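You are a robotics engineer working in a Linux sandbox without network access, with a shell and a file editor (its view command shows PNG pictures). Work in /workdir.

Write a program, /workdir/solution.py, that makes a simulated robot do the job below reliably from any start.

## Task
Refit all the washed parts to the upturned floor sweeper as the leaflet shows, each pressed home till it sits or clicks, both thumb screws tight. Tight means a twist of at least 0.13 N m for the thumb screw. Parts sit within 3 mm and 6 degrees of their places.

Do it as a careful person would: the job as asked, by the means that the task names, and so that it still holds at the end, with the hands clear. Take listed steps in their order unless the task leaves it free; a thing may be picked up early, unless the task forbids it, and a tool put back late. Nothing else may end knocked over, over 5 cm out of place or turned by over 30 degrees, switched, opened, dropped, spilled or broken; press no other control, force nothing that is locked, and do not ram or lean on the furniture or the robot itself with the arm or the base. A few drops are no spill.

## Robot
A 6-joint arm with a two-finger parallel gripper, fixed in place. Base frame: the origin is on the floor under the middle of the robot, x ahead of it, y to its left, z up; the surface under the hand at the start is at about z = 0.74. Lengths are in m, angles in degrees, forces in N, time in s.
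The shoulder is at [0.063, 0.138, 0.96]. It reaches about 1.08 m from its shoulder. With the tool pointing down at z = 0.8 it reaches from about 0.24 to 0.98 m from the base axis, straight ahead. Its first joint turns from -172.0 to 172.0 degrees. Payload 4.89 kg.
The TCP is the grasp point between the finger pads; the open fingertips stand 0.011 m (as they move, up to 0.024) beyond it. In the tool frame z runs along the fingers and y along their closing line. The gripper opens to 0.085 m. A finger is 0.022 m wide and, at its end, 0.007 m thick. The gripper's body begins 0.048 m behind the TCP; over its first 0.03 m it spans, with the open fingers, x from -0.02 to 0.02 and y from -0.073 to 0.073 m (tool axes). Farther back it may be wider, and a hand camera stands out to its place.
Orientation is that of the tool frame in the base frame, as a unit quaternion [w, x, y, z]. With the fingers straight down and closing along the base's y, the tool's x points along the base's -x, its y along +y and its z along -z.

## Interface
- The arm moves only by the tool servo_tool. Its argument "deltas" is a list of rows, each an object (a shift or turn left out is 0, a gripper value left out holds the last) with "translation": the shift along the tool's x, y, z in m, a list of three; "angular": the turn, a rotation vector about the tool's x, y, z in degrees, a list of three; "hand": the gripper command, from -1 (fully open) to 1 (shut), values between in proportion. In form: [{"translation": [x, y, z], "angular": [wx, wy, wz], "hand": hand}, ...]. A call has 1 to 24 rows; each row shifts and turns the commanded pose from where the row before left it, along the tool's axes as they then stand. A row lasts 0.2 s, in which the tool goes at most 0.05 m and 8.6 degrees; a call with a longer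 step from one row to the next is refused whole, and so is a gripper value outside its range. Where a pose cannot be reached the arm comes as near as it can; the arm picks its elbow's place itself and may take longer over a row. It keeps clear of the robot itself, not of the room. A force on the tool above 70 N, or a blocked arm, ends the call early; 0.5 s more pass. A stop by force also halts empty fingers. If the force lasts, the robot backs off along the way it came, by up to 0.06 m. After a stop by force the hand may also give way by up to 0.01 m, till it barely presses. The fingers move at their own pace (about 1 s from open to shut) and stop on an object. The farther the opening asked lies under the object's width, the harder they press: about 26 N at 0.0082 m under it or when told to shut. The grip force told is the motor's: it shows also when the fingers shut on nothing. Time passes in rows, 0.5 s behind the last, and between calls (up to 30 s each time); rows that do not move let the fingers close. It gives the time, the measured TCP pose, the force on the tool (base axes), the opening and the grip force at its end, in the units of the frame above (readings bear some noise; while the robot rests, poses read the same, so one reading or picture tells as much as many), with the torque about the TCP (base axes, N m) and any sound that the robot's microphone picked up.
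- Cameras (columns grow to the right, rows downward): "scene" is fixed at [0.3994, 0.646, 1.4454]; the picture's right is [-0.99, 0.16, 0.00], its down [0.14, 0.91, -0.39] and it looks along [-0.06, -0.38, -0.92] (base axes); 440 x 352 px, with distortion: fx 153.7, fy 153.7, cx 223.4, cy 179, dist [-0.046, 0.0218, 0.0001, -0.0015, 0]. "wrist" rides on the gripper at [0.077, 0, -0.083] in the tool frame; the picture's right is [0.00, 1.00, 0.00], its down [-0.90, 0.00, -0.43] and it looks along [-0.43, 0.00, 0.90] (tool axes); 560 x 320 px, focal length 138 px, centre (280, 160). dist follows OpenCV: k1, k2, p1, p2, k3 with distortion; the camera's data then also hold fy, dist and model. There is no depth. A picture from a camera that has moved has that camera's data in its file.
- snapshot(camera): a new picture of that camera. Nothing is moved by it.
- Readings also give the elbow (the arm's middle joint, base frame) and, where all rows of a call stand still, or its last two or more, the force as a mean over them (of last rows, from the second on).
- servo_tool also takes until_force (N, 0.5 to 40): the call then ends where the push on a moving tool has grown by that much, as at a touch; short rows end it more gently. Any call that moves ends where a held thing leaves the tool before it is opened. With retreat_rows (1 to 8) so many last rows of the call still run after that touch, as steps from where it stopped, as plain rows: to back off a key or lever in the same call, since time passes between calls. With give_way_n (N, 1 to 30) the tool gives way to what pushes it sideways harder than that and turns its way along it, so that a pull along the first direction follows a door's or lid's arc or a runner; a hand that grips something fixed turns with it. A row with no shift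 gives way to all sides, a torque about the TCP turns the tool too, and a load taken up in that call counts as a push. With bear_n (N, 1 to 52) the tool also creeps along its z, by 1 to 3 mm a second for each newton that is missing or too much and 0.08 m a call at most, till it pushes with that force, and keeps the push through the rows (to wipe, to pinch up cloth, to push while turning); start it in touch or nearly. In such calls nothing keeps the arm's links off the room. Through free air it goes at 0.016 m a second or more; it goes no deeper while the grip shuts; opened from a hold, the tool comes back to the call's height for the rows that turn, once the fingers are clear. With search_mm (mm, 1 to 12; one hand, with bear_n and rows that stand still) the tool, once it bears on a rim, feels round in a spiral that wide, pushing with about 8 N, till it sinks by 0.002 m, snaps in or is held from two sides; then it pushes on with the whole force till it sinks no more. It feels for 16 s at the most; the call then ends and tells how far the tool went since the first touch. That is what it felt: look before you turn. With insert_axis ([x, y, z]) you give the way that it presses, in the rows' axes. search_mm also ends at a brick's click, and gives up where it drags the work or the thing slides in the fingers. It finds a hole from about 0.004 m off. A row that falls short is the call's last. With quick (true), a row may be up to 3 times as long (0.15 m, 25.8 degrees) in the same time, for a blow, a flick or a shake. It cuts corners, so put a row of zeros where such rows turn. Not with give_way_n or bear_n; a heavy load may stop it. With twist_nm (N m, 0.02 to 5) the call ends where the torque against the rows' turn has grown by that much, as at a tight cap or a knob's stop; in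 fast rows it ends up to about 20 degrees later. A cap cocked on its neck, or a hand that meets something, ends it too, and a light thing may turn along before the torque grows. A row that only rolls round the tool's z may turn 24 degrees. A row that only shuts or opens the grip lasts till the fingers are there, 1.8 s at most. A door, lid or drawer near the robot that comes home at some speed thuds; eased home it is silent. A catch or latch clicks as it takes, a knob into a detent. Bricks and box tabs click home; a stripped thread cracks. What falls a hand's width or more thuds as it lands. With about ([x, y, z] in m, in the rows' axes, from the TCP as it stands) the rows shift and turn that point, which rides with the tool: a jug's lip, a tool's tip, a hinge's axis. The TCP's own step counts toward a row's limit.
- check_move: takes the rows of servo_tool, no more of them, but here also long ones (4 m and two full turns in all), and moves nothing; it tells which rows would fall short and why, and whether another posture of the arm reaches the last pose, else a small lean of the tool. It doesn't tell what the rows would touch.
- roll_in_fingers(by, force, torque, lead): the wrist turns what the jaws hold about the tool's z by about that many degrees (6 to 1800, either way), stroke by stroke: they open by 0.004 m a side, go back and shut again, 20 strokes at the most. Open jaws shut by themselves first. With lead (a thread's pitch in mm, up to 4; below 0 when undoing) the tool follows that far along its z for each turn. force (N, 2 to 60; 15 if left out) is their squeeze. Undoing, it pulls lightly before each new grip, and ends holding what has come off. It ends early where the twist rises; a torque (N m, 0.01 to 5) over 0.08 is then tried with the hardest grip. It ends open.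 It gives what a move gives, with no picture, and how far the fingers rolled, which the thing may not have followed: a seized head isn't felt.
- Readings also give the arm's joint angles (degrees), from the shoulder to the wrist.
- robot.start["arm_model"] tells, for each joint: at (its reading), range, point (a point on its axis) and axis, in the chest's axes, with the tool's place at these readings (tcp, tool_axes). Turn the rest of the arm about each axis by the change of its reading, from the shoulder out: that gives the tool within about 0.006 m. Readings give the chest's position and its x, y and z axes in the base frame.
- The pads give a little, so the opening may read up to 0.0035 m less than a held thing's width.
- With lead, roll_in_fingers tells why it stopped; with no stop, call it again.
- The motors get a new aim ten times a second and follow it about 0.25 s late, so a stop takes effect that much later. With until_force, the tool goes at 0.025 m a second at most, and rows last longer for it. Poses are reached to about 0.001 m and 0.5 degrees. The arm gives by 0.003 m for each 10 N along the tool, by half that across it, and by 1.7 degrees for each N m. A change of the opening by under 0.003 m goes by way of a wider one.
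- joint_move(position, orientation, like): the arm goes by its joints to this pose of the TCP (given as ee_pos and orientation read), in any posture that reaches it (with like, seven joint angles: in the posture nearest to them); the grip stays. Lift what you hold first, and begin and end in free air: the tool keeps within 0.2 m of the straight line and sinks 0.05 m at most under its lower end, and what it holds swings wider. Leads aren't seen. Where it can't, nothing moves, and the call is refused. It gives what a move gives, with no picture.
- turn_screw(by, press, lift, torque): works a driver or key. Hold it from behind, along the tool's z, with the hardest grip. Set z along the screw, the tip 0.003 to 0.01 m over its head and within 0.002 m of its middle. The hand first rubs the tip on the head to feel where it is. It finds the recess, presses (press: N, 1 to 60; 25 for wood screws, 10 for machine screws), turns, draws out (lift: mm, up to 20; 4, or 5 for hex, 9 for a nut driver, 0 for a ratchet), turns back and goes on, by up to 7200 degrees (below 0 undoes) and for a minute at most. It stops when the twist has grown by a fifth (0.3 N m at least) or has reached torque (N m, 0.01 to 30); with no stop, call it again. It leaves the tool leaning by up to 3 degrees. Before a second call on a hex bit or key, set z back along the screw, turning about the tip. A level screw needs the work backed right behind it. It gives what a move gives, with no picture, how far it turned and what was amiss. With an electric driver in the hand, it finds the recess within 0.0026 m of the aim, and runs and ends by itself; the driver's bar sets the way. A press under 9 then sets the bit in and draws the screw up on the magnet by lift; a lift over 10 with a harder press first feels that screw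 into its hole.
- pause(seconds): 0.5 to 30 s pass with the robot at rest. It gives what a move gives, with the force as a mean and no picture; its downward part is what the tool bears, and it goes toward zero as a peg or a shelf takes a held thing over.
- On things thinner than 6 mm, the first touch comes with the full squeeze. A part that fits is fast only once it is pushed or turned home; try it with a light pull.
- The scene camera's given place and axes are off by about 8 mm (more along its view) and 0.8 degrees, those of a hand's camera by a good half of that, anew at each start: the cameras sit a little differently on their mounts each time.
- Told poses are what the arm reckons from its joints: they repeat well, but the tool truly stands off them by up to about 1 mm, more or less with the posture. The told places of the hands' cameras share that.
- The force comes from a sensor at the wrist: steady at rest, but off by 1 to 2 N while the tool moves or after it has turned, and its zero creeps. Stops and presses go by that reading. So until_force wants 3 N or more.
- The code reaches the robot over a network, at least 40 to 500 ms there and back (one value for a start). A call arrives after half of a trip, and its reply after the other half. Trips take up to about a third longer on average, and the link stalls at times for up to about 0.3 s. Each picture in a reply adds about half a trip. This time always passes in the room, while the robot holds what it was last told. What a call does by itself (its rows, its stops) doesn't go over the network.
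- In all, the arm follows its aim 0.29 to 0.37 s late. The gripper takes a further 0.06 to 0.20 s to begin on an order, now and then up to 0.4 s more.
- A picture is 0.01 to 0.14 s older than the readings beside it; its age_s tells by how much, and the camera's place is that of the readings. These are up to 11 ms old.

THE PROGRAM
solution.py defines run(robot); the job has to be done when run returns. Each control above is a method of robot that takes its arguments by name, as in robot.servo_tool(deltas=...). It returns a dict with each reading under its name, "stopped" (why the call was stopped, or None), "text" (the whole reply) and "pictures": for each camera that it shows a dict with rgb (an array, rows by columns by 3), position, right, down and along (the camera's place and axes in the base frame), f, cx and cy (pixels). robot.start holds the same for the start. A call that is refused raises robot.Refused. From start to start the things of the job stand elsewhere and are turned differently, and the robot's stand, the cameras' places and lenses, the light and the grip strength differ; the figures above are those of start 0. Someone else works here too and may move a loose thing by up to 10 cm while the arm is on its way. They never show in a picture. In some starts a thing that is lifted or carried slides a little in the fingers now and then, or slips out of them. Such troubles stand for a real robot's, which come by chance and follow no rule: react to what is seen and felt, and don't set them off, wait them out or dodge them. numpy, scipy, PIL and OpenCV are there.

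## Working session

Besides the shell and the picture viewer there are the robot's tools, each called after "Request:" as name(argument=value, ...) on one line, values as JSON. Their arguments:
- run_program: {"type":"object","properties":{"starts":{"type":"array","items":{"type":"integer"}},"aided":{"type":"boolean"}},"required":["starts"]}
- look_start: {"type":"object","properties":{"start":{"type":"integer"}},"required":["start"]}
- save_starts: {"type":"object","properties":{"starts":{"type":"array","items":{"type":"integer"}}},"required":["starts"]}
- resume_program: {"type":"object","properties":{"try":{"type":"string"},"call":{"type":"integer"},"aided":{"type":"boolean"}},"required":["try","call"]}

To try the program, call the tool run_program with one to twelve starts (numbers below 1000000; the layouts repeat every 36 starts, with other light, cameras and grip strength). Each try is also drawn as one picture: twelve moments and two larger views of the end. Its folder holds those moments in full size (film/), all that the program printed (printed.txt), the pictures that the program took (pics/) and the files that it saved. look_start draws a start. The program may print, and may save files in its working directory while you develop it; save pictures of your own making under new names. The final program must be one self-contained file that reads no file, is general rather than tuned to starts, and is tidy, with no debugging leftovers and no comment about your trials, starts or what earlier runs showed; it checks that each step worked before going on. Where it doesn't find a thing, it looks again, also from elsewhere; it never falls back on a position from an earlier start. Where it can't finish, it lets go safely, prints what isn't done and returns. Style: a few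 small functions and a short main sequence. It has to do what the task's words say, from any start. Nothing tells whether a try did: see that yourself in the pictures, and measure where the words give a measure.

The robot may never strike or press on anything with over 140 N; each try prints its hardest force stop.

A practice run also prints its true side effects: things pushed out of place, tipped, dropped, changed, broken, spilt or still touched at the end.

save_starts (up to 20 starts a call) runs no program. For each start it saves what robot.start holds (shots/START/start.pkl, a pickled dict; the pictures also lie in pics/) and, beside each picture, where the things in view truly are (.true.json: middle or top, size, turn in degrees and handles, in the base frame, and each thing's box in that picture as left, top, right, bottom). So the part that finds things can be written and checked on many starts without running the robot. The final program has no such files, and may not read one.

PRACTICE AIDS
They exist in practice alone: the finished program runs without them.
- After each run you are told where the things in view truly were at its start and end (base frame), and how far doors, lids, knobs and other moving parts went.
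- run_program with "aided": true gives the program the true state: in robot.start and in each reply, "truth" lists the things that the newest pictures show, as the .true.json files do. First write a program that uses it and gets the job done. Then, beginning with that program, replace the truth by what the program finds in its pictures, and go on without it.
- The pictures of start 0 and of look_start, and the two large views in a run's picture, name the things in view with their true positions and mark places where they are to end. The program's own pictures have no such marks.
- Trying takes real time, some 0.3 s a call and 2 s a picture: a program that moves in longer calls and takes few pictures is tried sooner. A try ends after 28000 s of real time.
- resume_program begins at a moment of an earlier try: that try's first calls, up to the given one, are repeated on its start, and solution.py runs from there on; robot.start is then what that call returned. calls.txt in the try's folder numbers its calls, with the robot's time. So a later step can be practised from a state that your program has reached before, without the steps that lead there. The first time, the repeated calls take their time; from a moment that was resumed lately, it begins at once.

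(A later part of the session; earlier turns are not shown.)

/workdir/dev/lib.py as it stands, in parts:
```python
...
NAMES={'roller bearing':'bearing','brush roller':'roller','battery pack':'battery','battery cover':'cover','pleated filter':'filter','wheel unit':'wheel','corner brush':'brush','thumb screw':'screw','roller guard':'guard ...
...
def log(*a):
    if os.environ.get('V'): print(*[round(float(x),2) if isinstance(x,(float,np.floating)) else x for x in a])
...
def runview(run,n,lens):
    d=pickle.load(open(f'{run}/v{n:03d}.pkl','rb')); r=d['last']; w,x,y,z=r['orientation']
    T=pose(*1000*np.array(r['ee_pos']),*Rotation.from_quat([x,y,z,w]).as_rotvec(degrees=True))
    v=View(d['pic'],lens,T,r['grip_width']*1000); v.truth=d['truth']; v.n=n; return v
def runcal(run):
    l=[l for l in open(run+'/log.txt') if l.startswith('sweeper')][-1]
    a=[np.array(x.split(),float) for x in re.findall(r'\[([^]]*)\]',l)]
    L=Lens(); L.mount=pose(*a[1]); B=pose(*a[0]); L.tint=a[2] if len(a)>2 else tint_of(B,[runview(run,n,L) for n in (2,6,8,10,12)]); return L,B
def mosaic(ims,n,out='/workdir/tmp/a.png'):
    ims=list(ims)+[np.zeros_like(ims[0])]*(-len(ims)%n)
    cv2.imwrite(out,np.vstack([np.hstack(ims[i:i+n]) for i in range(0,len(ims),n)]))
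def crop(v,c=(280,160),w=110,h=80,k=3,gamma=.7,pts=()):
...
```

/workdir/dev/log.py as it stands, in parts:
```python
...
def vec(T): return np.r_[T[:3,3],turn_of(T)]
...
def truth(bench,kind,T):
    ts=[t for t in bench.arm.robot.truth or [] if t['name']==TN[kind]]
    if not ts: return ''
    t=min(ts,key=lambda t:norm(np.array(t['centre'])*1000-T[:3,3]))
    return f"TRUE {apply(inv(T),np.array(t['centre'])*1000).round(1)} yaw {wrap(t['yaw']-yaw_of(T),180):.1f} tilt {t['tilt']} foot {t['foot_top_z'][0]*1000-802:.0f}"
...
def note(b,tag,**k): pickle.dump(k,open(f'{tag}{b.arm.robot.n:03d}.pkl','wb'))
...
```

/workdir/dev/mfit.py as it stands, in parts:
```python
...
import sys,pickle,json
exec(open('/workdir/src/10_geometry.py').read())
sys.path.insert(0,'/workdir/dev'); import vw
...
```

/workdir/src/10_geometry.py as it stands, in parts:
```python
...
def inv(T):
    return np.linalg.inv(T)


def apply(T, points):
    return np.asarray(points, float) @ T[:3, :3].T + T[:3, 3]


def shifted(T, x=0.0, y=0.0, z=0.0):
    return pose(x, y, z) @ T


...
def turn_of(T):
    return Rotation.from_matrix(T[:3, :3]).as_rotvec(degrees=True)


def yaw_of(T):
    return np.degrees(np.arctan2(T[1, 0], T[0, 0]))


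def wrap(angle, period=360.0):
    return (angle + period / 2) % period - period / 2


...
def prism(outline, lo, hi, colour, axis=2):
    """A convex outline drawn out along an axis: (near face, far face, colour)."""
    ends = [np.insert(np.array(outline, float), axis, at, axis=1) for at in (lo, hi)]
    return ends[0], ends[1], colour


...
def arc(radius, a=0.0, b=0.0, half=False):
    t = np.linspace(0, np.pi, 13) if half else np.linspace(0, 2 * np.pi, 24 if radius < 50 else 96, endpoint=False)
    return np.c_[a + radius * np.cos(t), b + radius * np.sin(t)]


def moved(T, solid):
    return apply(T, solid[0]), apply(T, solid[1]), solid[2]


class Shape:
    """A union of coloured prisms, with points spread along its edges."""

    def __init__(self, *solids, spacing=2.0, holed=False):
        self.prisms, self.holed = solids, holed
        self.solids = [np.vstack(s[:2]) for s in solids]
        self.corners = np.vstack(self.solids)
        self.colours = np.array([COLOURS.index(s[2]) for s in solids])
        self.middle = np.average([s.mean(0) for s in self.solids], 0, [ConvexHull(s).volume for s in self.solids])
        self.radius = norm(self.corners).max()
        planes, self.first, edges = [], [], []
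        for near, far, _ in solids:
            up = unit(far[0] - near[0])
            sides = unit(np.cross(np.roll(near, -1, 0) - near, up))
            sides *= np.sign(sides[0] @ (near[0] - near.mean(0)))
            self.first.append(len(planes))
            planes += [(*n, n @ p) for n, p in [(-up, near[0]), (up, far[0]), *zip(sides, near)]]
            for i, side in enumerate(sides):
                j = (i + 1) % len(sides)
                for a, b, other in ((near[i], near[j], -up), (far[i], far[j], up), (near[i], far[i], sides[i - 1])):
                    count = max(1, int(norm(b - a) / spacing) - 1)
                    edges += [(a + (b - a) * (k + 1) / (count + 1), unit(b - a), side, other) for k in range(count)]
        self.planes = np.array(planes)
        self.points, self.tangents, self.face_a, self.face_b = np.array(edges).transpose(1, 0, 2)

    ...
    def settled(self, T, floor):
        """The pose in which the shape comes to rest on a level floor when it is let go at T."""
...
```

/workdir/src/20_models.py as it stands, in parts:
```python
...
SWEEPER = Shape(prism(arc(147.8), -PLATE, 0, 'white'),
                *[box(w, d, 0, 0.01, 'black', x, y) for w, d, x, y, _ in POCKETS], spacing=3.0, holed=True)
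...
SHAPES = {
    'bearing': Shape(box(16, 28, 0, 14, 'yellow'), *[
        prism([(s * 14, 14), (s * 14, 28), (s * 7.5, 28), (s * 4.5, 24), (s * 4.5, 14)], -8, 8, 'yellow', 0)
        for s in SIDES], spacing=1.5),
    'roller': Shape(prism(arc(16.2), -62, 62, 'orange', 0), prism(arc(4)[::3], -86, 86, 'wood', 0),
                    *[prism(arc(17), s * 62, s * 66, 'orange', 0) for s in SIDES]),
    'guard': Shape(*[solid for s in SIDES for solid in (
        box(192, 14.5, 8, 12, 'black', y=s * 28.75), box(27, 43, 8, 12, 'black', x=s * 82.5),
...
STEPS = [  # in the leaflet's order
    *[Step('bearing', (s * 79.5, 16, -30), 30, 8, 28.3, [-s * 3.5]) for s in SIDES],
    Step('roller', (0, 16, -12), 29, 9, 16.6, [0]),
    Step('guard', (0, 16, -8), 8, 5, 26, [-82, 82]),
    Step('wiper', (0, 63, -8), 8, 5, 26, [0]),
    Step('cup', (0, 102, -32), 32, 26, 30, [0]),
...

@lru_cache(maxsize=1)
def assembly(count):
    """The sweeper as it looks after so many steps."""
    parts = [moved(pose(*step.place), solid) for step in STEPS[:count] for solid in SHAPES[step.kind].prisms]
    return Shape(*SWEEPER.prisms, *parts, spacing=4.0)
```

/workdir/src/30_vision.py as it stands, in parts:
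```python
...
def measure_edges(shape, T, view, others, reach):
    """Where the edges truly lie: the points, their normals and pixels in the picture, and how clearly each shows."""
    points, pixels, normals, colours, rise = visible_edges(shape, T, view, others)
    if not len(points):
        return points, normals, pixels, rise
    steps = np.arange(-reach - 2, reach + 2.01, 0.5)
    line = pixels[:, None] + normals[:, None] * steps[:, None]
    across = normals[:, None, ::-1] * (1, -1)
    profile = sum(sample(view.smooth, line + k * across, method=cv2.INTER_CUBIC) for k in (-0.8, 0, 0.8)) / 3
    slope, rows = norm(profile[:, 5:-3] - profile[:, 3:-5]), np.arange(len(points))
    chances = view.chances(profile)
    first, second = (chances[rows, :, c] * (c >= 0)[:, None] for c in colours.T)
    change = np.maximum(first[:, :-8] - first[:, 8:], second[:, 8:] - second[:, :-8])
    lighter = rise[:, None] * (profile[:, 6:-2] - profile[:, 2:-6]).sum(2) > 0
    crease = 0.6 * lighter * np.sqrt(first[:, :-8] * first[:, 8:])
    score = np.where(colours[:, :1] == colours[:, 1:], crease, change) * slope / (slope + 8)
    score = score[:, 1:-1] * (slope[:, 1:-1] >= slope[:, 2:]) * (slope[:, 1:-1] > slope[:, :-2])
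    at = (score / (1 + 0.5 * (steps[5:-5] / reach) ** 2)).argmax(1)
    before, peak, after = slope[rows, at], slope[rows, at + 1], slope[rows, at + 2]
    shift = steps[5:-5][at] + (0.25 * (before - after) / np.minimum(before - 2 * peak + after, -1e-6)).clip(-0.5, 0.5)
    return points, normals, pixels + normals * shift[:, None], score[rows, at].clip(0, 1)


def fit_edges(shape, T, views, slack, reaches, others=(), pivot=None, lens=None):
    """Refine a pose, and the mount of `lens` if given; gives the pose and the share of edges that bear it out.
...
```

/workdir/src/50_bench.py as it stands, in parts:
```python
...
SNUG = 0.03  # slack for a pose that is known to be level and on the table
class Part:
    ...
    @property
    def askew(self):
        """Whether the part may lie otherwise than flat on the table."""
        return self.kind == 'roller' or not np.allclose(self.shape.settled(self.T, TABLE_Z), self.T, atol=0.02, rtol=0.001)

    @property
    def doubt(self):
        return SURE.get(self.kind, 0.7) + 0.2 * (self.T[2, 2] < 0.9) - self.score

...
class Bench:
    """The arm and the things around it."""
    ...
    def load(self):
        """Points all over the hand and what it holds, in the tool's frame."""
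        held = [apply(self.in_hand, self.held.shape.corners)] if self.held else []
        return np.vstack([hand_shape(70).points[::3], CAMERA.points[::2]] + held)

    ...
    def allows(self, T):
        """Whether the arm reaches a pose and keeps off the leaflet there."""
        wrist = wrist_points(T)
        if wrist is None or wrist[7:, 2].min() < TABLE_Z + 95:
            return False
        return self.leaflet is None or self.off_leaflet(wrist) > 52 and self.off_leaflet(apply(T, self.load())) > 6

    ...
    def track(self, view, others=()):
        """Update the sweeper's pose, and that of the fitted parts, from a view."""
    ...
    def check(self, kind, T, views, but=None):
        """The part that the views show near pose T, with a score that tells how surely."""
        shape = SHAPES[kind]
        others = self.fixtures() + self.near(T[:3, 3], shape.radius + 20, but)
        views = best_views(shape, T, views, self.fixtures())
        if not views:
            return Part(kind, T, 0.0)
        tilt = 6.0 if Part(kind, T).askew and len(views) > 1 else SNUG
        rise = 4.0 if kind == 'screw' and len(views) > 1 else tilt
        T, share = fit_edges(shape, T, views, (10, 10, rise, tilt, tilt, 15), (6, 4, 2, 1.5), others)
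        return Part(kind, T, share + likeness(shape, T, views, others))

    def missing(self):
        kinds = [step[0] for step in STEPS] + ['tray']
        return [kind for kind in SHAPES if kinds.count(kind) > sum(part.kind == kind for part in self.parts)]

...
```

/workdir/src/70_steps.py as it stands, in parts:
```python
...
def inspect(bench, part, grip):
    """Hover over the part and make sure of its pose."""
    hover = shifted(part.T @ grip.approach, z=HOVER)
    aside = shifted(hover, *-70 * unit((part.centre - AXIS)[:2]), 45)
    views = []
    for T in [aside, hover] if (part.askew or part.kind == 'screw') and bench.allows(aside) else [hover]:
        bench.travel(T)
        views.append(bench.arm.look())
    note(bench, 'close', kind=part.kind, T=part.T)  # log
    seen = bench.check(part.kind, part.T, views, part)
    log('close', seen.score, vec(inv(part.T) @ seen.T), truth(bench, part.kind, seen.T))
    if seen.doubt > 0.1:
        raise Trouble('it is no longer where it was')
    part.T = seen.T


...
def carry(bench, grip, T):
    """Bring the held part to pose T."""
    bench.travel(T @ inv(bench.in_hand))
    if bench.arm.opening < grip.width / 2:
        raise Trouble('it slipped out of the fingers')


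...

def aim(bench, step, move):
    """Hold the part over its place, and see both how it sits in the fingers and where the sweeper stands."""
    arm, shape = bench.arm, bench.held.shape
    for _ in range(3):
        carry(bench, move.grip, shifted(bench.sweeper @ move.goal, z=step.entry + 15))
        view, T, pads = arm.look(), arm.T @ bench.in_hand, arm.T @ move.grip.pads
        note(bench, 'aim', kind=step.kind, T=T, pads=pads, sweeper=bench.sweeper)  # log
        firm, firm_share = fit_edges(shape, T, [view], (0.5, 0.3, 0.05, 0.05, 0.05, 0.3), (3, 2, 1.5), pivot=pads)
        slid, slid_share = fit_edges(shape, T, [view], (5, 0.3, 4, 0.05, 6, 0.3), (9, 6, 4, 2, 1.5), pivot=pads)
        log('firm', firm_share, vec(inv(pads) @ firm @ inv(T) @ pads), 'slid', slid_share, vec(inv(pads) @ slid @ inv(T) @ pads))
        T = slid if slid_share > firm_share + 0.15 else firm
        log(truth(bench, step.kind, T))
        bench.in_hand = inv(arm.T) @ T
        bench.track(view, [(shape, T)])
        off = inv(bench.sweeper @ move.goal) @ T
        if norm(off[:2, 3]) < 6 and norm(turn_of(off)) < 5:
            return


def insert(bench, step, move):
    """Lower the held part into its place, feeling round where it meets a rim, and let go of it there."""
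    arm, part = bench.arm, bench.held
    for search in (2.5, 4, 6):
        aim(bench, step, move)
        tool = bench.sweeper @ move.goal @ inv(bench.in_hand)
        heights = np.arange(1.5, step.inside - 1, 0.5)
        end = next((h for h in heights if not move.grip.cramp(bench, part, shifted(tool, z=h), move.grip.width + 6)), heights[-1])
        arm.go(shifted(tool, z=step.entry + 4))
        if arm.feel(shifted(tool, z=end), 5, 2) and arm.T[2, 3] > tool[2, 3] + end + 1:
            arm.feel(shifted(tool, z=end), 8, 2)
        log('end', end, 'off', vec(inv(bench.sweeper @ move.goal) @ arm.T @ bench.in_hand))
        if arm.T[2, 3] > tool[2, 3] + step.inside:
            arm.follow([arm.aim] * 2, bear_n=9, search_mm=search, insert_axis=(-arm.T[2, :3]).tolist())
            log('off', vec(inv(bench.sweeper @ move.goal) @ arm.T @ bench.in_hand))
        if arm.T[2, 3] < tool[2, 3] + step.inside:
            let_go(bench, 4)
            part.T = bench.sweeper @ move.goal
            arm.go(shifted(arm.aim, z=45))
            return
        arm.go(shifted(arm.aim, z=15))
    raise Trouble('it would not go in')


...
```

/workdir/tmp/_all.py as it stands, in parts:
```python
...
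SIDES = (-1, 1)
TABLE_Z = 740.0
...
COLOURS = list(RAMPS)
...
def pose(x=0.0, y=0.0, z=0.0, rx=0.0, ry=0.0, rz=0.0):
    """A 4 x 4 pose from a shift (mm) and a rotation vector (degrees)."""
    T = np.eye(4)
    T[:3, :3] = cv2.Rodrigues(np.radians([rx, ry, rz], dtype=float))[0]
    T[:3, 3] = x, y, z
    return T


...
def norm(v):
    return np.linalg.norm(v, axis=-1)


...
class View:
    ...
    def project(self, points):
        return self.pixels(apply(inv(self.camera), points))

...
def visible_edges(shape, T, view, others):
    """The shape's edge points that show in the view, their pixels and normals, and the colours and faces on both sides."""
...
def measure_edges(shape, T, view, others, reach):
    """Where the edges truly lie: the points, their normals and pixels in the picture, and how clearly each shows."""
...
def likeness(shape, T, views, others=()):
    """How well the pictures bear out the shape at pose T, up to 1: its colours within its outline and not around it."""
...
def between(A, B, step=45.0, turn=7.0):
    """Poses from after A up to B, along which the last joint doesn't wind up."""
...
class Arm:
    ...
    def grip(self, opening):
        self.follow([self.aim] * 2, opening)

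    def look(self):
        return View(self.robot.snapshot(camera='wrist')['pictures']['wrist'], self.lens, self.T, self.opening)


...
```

```bash
cd /workdir && cat >> dev/lib.py <<'E'
def notes(tag,pat='runs/01[4-9]_*',kinds=None):
    for run in sorted(glob.glob('/workdir/'+pat)):
        if not os.path.exists(run+'/log.txt'): continue
        L,B=runcal(run)
        for f in sorted(glob.glob(f'{run}/{tag}*.pkl')):
            d=pickle.load(open(f,'rb')); n=int(re.findall(r'\d+',f)[-1])
            if kinds and d['kind'] not in kinds: continue
            d.update(run=run,n=n,lens=L,view=runview(run,n,L),B=B); yield d
def edges(v,shape,T,others=()): return visible_edges(shape,T,v,others)[1]
def bench_at(run,n,L=None):
    f=[f for f in sorted(glob.glob(run+'/state*.pkl')) if int(re.findall(r'\d+',f)[-1])<=n][-1]; d=pickle.load(open(f,'rb'))
    b=Bench.__new__(Bench); b.held=None; b.parts=[]
    for k,T,s,fit in d['parts']: p=Part(k,T,s); p.fitted=fit; b.parts.append(p)
    for k in('sweeper','leaflet','table','outline'): setattr(b,k,d[k])
    return b
def true_of(v,kind,T):
    ts=[t for t in v.truth or [] if NAMES.get(t['name'])==kind]
    return min(ts,key=lambda t:norm(np.array(t['centre'])*1000-T[:3,3])) if ts else None
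E
cat > tmp/q.py <<'E'
from dev.lib import *
ims=[]
for tag in('close','aim'):
  for d in notes(tag,kinds=['roller']):
    if '18' in d['run'][-2:] and d['n']>90: continue
    v=d['view']; t=true_of(v,'roller',d['T']); T=pose(*np.array(t['centre'])*1000,rz=t['yaw'])
    ims.append(crop(v,c=(280,165),w=60,h=110,k=3,gamma=.6,pts=[(edges(v,SHAPES['roller'],T),(255,255,0))]))
mosaic(ims[:1]+ims[2:],4)
E
./py tmp/q.py; ./lg runs/014_start20 | grep -E "^(=====|track)" | tr '\n' ' ' | sed -E 's/===== ([a-z]*) \[[^]]*\]/\n\1/g'
```

```text
bearing track 0.89 [0.07 0.01 -0.02 -0. -0. 0.01] 
bearing 
bearing track 0.93 [-0.13 -0.2 -0.02 -0. -0. 0.02] 
roller 
roller track 0.88 [-0.21 0.01 -0.01 0. -0. -0.11] 
guard track 0.73 [0.17 0.2 0. 0. 0. 0.03] 
wiper track 0.55 [0.12 0.02 -0.01 0. -0. 0.03] 
cup track 0.55 [0.19 0.24 -0. 0. -0. 0.01] 
battery track 0.55 [-0.51 -0.45 -0. -0. -0. 0.09] 
filter track 0.36 [0.11 -0.03 -0.02 -0. 0. -0.1] 
filter track 0.42 [0.23 0.04 -0.02 -0. -0. -0.02] 
lid track 0.51 [-0.15 0.37 -0.01 0. -0. 0.08] 
cover track 0.52 [-0.22 -0.51 0. 0. -0. -0.03] 
screw track 0.43 [0.01 -0.38 0.01 0. -0. 0.19] 
screw track 0.4 [-0.1 0.15 0. -0. -0. 0.03] 
caster track 0.4 [-0.23 -2.08 -0. 0. 0. -0.42] 
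wheel track 0.43 [-0.26 1.46 -0. -0. 0. 0.06] 
wheel track 0.36 [0.63 -0.43 -0. -0. -0. 0.1] 
brush track 0.35 [-0.21 0.66 0.01 -0. -0. -0.42] 
brush track 0.46 [0.07 -1. 0. 0. -0. 0.71] 
```

View /workdir/tmp/a.png

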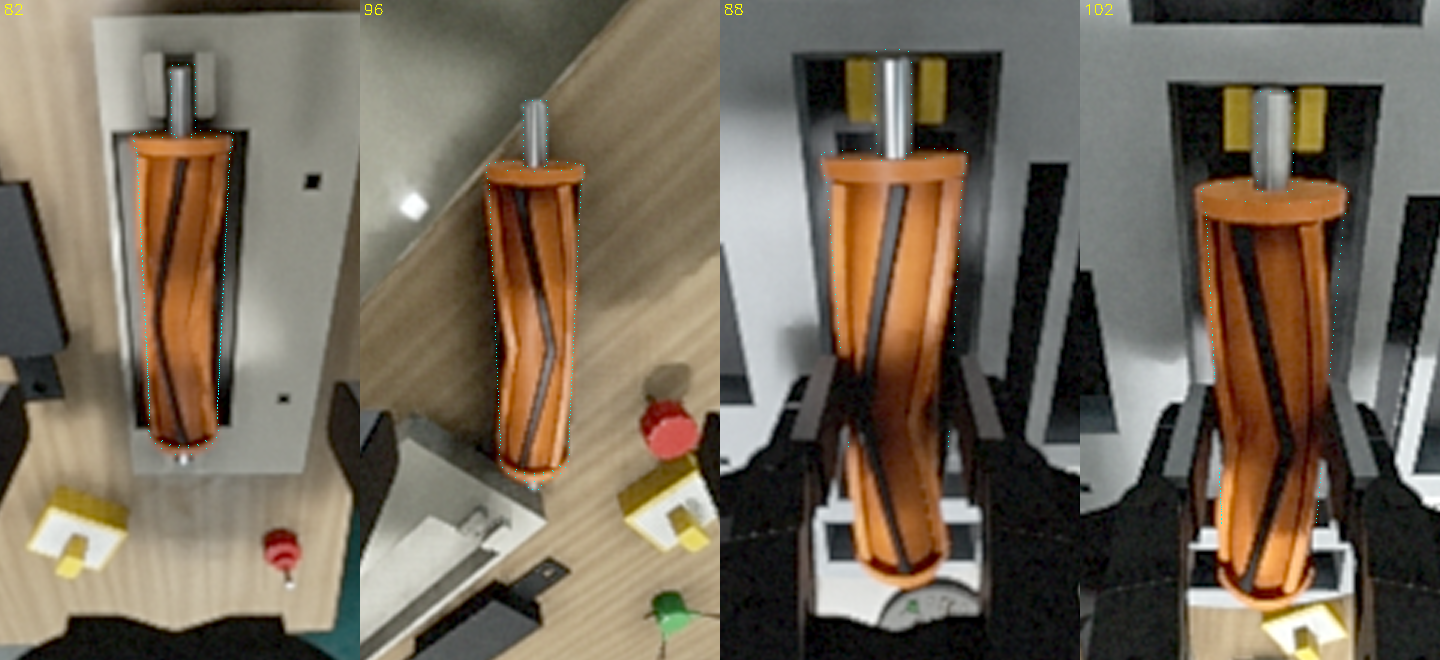

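```bash
cd /workdir && ./py - <<'E'
from dev.sub import *
sub('10_geometry.py',"spacing=2.0, holed=False","spacing=2.0, most=99, holed=False")
sub('10_geometry.py',"count = max(1, int(norm(b - a) / spacing) - 1)","count = min(max(1, int(norm(b - a) / spacing) - 1), most)")
between('20_models.py',"    'roller': Shape(","    'guard': Shape","""    'roller': Shape(prism(arc(15.6), -62, 62, 'orange', 0), *[solid for s in SIDES for solid in (
        prism(arc(17), s * 62, s * 66, 'orange', 0), prism(arc(4)[::3], s * 66, s * 86, 'white', 0))], most=7),
""")
E
cat > tmp/q.py <<'E'
from dev.lib import *
for d in notes('close',kinds=['roller','screw']):
    v=d['view']; k=d['kind']; t=true_of(v,k,d['T']); b=bench_at(d['run'],d['n']); b.parts=[p for p in b.parts if p.kind!=k]
    vs=[runview(d['run'],d['n']-2,d['lens']),v]
    p=b.check(k,d['T'],vs)
    print(d['run'][-2:],d['n'],k,round(p.score,2),apply(inv(p.T),np.array(t['centre'])*1000),np.degrees(p.T[2,:2]),round(wrap(t['yaw']-yaw_of(p.T),180),1),t['foot_top_z'])
ims=[]
for d in notes('aim','runs/014_start20',kinds=['caster','wheel','brush','screw']):
    b=bench_at(d['run'],d['n']); v=d['view']; sh=assembly(sum(p.fitted for p in b.parts))
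    t=[t for t in v.truth if 'body' in t['name']][0]; print(t['centre'],vec(d['sweeper']))
    B=d['sweeper'] if not ims else B
    P,N,Q,C=measure_edges(sh,B,v,[(SHAPES[d['kind']],d['T'])],3); miss=((v.project(apply(B,P))-Q)*N).sum(1)
    X=v.project(apply(B,P)); ok=C>.15
    ims.append(crop(v,c=(280,130),w=150,h=100,k=2.6,gamma=.7,pts=[(X[ok&(abs(miss)<.7)]+o,(0,255,0)) for o in((0,0),(.4,0))]+[(X[ok&(abs(miss)>=.7)]+o,(0,0,255)) for o in((0,0),(.4,0),(0,.4),(.4,.4))]))
mosaic(ims[2:6],2)
E
./py tmp/q.py
```

```text
18 82 roller 1.16 [-1.33  1.65 -1.21] [1. 0.] -0.0 [0.745, 0.779]
18 110 roller 1.0 [-0.98  0.31  0.5 ] [5.64 0.  ] 0.0 [0.771, 0.821]
18 123 roller 1.13 [-1.45  0.51  0.99] [4.32 0.  ] 0.2 [0.771, 0.821]
18 136 roller 1.08 [-1.84  0.37  1.3 ] [3.35 0.  ] 0.4 [0.771, 0.821]
18 149 roller 1.03 [-0.72  1.06 -0.2 ] [4.11 0.  ] 0.8 [0.771, 0.821]
18 162 roller 1.05 [-0.35  0.68  1.  ] [2.95 0.  ] -0.3 [0.771, 0.821]
18 175 roller 1.04 [-0.66  0.46 -1.  ] [4.2 0. ] -0.1 [0.771, 0.821]
18 188 roller 1.13 [-1.45  0.61  0.97] [4.42 0.  ] 0.0 [0.771, 0.821]
18 201 roller 1.13 [-0.54  0.55  0.13] [3.16 0.  ] 0.4 [0.771, 0.821]
18 214 roller 1.05 [-1.92  0.51  1.87] [3.01 0.  ] 0.2 [0.771, 0.821]
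20 84 roller 1.11 [-2.39 -0.91  4.29] [0.28 0.  ] -0.3 [0.738, 0.775]
20 96 roller 1.21 [0.04 0.5  0.13] [0.3 0. ] 0.4 [0.738, 0.775]
20 251 screw 1.59 [-1.02  0.34 16.  ] [-0.79 -0.72] 61.1 [0.74, 0.772]
20 271 screw 1.56 [-0.02  0.03 17.84] [-0.29  0.26] 43.4 [0.74, 0.772]
[0.368, 0.475, 0.776] [366.84 474.78 801.8   -0.01  -0.   -41.28]
[0.367, 0.475, 0.776] [366.6  474.48 801.81  -0.01  -0.   -41.09]
[0.367, 0.475, 0.776] [366.62 474.66 801.81  -0.01  -0.   -41.06]
[0.366, 0.475, 0.776] [365.08 473.24 801.81  -0.01  -0.   -41.48]
[0.366, 0.475, 0.776] [365.85 474.51 801.8   -0.01  -0.   -41.42]
[0.366, 0.475, 0.776] [366.03 473.77 801.8   -0.01  -0.   -41.32]
[0.366, 0.475, 0.776] [366.31 474.4  801.81  -0.01  -0.   -41.74]
```

View /workdir/tmp/a.png

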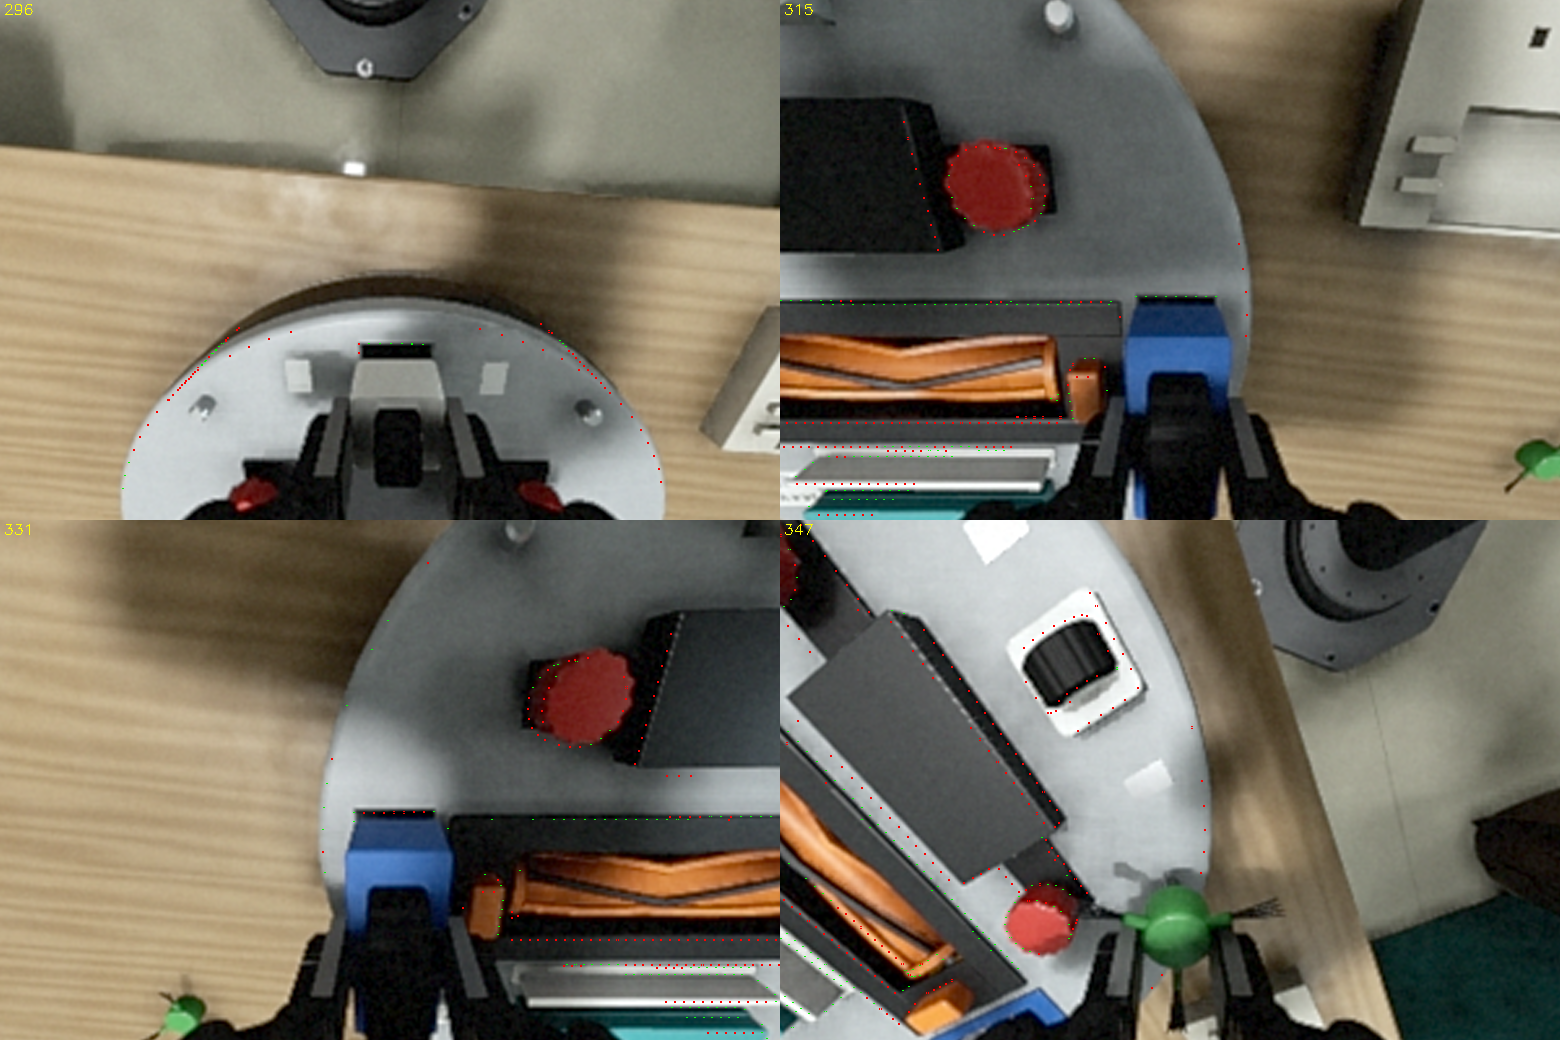

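```bash
cd /workdir && ./py - <<'E'
from dev.sub import *
between('30_vision.py',"    lighter = rise","    score = score[:, 1:-1]","""    crease, black = colours[:, :1] == colours[:, 1:], colours == COLOURS.index('black')
    lighter = np.where(crease, rise[:, None], -np.diff(1.0 * black)) * (profile[:, 6:-2] - profile[:, 2:-6]).sum(2) > 0
    own = np.where(crease, np.sqrt(first[:, :-8] * second[:, 8:]), np.where(black[:, :1], first[:, :-8], second[:, 8:]))
    score = np.maximum(~crease * change, 0.6 * lighter * own) * slope / (slope + 8)
""")
between('20_models.py',"@lru_cache(maxsize=1)",None,'''@lru_cache(maxsize=1)
def assembly(count):
    """The sweeper as it looks after so many steps. Its rounded rim gives no sharp edge."""
    parts = [moved(pose(*step.place), solid) for step in STEPS[:count] for solid in SHAPES[step.kind].prisms]
    return Shape(*SWEEPER.prisms, *parts, spacing=3.0, most=16, blunt=1)
''')
sub('10_geometry.py',"most=99, holed=False","most=99, blunt=0, holed=False")
sub('10_geometry.py','''with points spread along its edges."""''','''with points spread along the edges of all but the first `blunt` ones."""''')
sub('10_geometry.py',"/ spacing) - 1), most)","/ spacing) - 1), most) * (len(self.first) > blunt)")
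between('50_bench.py',"        tilt = 6.0 if","    def missing(","""        fits = []
        for start, give in [(shape.settled(T, TABLE_Z), SNUG), (T, 6.0)][:len(views)]:
            P, share = fit_edges(shape, start, views, (10, 10, give, give, give, 15), (6, 4, 2, 1.5), others)
            fits.append(Part(kind, P, share + likeness(shape, P, views, others) - 0.1 * (give > SNUG)))
        return max(fits, key=lambda part: part.score)

""")
sub('50_bench.py','near pose T, with a score','near pose T, flat on the table or not, with a score')
between('50_bench.py',"    def askew(self)","    def doubt","")
sub('70_steps.py',"if (part.askew or part.kind == 'screw') and bench.allows(aside)","if bench.allows(aside)")
between('70_steps.py',"def aim(","def insert(",'''def fit_in_hand(shape, T, view, pads):
    """The held part's true pose: it may have slid along the pads or turned between them."""
    fits = []
    for start, slack, odds in [(pose(), (1, 0.3, 0.05, 0.05, 0.05, 0.3), 1.0),
                               *[(pose(x), (3, 0.3, 0.05, 0.05, 0.05, 0.3), 0.9) for x in (-6, -3, 3, 6)],
                               *[(pose(z=2, ry=tilt), (3, 0.3, 3, 0.05, 4, 0.3), 0.72) for tilt in (-16, -8, 0, 8, 16)]]:
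        P, share = fit_edges(shape, pads @ start @ inv(pads) @ T, [view], slack, (4, 3, 2, 1.5), pivot=pads)
        fits.append((odds * (share + 0.1), P))
    log('hand', np.array([f[0] for f in fits]))
    return max(fits, key=lambda fit: fit[0])[1]


def aim(bench, step, move):
    """Hold the part over its place, and see both how it sits in the fingers and where the sweeper stands."""
    arm, shape = bench.arm, bench.held.shape
    for _ in range(3):
        carry(bench, move.grip, shifted(bench.sweeper @ move.goal, z=step.entry + 15))
        view = arm.look()
        note(bench, 'aim', kind=step.kind, T=arm.T @ bench.in_hand, pads=arm.T @ move.grip.pads, sweeper=bench.sweeper)  # log
        T = fit_in_hand(shape, arm.T @ bench.in_hand, view, arm.T @ move.grip.pads)
        log('slid', vec(inv(arm.T @ bench.in_hand) @ T), truth(bench, step.kind, T))
        bench.in_hand = inv(arm.T) @ T
        bench.track(view, [(shape, T)])
        off = inv(bench.sweeper @ move.goal) @ T
        if norm(off[:2, 3]) < 8 and norm(turn_of(off)) < 5:
            return


''')
E
cat > dev/t_hand.py <<'E'
from dev.lib import *
for d in notes('aim',sys.argv[1]):
    v=d['view']; k=d['kind']; sh=SHAPES[k]; T=d['T']; pads=d['pads']; t0=time.time()
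    R=fit_in_hand(sh,T,v,pads); s0=fit_edges(sh,R,[v],(.1,)*6,(1.5,))[1]
    out=[]
    for pert in (pose(3.5),pose(-5),pose(z=-3),pose(ry=6),pose(2,0,-2,ry=-10)):
        P=fit_in_hand(sh,pads@pert@inv(pads)@T,v,pads); out.append(vec(inv(R)@P)[[0,2,4]].round().astype(int))
    b=bench_at(d['run'],d['n']); B0=b.sweeper=d['B'] if 'B0' not in dir() else B0
    S,s1=fit_edges(assembly(sum(p.fitted for p in b.parts)),d['sweeper'],[v],(5, 5, 0.05, 0.01, 0.01, 2),(3,2,1.5),[(sh,R)])
    print(f'{k:8}{s0:.2f}',vec(inv(T)@R)[[0,2,4]].round(1),*out,f'| {s1:.2f}',vec(inv(B0)@S)[[0,1,5]].round(1))
E
./py dev/t_hand.py runs/014_start20
```

```text
bearing 0.43 [-0.6  0.   0. ] [0 0 0] [0 0 0] [2 3 0] [ 0  0 -6] [ 0  3 10] | 0.93 [0.1 0.  0. ]
bearing 0.47 [-0.7  0.   0. ] [0 0 0] [0 0 0] [2 3 0] [ 0  0 -6] [ 1  3 10] | 0.92 [-0.1 -0.2  0. ]
roller  0.63 [ 0.1 -0.  -0. ] [0 0 0] [0 0 0] [0 3 0] [ 0 -2  0] [ 0 -2  1] | 0.95 [-0.3 -0.2 -0.1]
guard   0.27 [-0.6  0.  -0. ] [0 0 0] [0 0 0] [0 3 0] [0 0 0] [ 0  0 -1] | 0.92 [-0.1 -0.1 -0. ]
wiper   0.65 [ 0.5  0.  -0. ] [0 0 0] [0 0 0] [0 3 0] [-2  0  6] [ 0  1 -2] | 0.84 [-0.1 -0.1 -0. ]
cup     0.55 [-3.5 -0.   0. ] [0 0 0] [0 0 0] [0 0 1] [0 0 1] [ 0 -1 -1] | 0.75 [ 0.2 -0.3 -0. ]
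battery 0.77 [ 0.7 -0.   0. ] [0 0 0] [0 0 0] [-1  0  1] [ 1  0 -6] [-7  2 10] | 0.66 [-0.3  0.1  0.1]
filter  0.60 [ 0.1 -0.  -0. ] [0 0 0] [0 0 0] [0 1 0] [0 0 0] [0 3 0] | 0.50 [-0.1 -0.3  0. ]
filter  0.68 [-0.3 -0.   0. ] [0 0 0] [0 0 0] [0 3 0] [0 0 0] [0 2 0] | 0.52 [-0.  -0.2 -0. ]
lid     0.46 [-0.5 -0.  -0. ] [-3  0  0] [0 0 0] [-4  3  0] [-3  0  6] [ -5   2 -10] | 0.67 [-0.2 -0.1  0. ]
cover   0.41 [0.5 0.  0. ] [0 0 0] [0 0 0] [ 0 -3 -1] [ 0 -4 -1] [ 0 -4 -3] | 0.60 [-0.3 -0.1  0.1]
screw   0.36 [ 0.1 -0.   0. ] [0 0 0] [0 0 0] [2 3 0] [-1 -2  2] [-9  2 24] | 0.46 [-0.4 -0.6  0.2]
screw   0.21 [ 3.9 -1.  -6.5] [-4  2  6] [-3  2  6] [-1  2  0] [-6  2 11] [ 2  2 -8] | 0.49 [-0.6 -0.4  0.2]
caster  0.64 [-0.3 -0.   0. ] [0 0 0] [0 0 0] [0 3 0] [0 0 0] [0 1 0] | 0.69 [-1.6 -0.5  0.2]
wheel   0.52 [ 0. -0.  0.] [ 0 -1  0] [ 0 -3  0] [0 0 0] [ 0 -2  0] [0 0 0] | 0.45 [-0.9 -1.2 -0.2]
wheel   0.62 [-0.1 -0.  -0. ] [0 0 0] [0 0 0] [0 0 0] [ 0 -2  0] [ 0 -1  0] | 0.39 [-0.4 -1.6 -0. ]
brush   0.35 [ 0.1 -0.   0. ] [0 0 0] [0 0 0] [0 3 0] [0 1 0] [0 1 0] | 0.35 [-0.6 -1.2 -0.4]
brush   0.39 [ 0.  0. -0.] [0 0 0] [0 0 0] [0 3 0] [0 1 0] [0 1 0] | 0.54 [-0.6 -1.5  0.1]
```

```bash
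cd /workdir && ls && wc -l src/* && cat build.sh dev/log.py
```

```text
build.sh
dev
lg
pics
py
runs
shots
show
solution.py
src
start0
tmp
   30 src/00_head.py
  146 src/10_geometry.py
   89 src/20_models.py
  162 src/30_vision.py
  132 src/35_find.py
   97 src/40_arm.py
  211 src/50_bench.py
  111 src/60_handle.py
  215 src/70_steps.py
 1193 total
#!/bin/bash
# usage: build.sh [extra dev files]
cd /workdir; python3 - "$@" <<'P'
import glob,sys
open('solution.py','w').write('\n\n\n'.join(open(f).read().strip('\n') for f in sorted(glob.glob('src/*.py'))+sys.argv[1:])+'\n')
P
python3 -c "import ast;ast.parse(open('/workdir/solution.py').read())"
import pickle,time,os
np.set_printoptions(precision=2,suppress=True,linewidth=200)
def vec(T): return np.r_[T[:3,3],turn_of(T)]
_LOG=open('log.txt','a') if 'runs' in os.getcwd() else None
def log(*a):
    print(*[round(float(x),2) if isinstance(x,(float,np.floating)) else x for x in a],file=_LOG,flush=True)
class Spy:
    def __init__(s,robot): s.r=robot; s.start=robot.start; s.Refused=robot.Refused; s.n=0; s.t0=time.time(); s.last=robot.start; s.truth=robot.start.get('truth')
    def __getattr__(s,name):
        def f(**k):
            if QUICK and name=='roll_in_fingers': k['by']=300
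            r=getattr(s.r,name)(**k); s.n+=1
            if QUICK and name=='roll_in_fingers': r['stopped']='torque asked for'
            if name=='snapshot':
                s.truth=r.get('truth')
                pickle.dump(dict(pic=r['pictures'][k['camera']],truth=s.truth,last={a:b for a,b in s.last.items() if a not in('pictures','truth')}),open(f'v{s.n:03d}.pkl','wb')); log(f'  #{s.n} snap t={time.time()-s.t0:.0f}')
            else:
                s.last=r
                extra={a:b for a,b in r.items() if a not in('stopped','text','clock','ee_pos','orientation','force','moment','grip_width','gripper_force','joint angles','elbow','pictures','truth','chest position','chest axes') and not a.startswith(('joints allow','stop','mean force'))}
                log(f'  #{s.n}',name[:5],len(k.get('deltas',())),{a:(np.round(b,2).tolist()) for a,b in k.items() if a!='deltas'} or '','p',np.array(r['ee_pos'])*1000,'F',np.array(r['force']).round(1),'w',round(r['grip_width']*1000,1),'g',r['gripper_force'],(r['stopped'] or '').split('; the commanded')[0].replace('stopped in row ','STOP').replace(': the force on the tool changed by as much as was asked',''),extra or '')
            return r
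        return f
TN={'bearing':'roller bearing','roller':'brush roller','battery':'battery pack','cover':'battery cover','filter':'pleated filter','wheel':'wheel unit','brush':'corner brush','screw':'thumb screw','guard':'roller guard','wiper':'wiper strip','caster':'front caster','cup':'dust cup','lid':'dust cup lid'}
def truth(bench,kind,T):
    ts=[t for t in bench.arm.robot.truth or [] if t['name']==TN[kind]]
    if not ts: return ''
    t=min(ts,key=lambda t:norm(np.array(t['centre'])*1000-T[:3,3]))
    return f"TRUE {apply(inv(T),np.array(t['centre'])*1000).round(1)} yaw {wrap(t['yaw']-yaw_of(T),180):.1f} tilt {t['tilt']} foot {t['foot_top_z'][0]*1000-802:.0f}"
def keep(b):
    pickle.dump(dict(parts=[(p.kind,p.T,p.score,p.fitted) for p in b.parts],sweeper=b.sweeper,leaflet=b.leaflet,table=b.table,outline=b.outline,mount=b.arm.lens.mount,tint=b.arm.lens.tint,n=b.arm.robot.n),open(f'state{b.arm.robot.n:03d}.pkl','wb'))
def note(b,tag,**k): pickle.dump(k,open(f'{tag}{b.arm.robot.n:03d}.pkl','wb'))
QUICK=True
```

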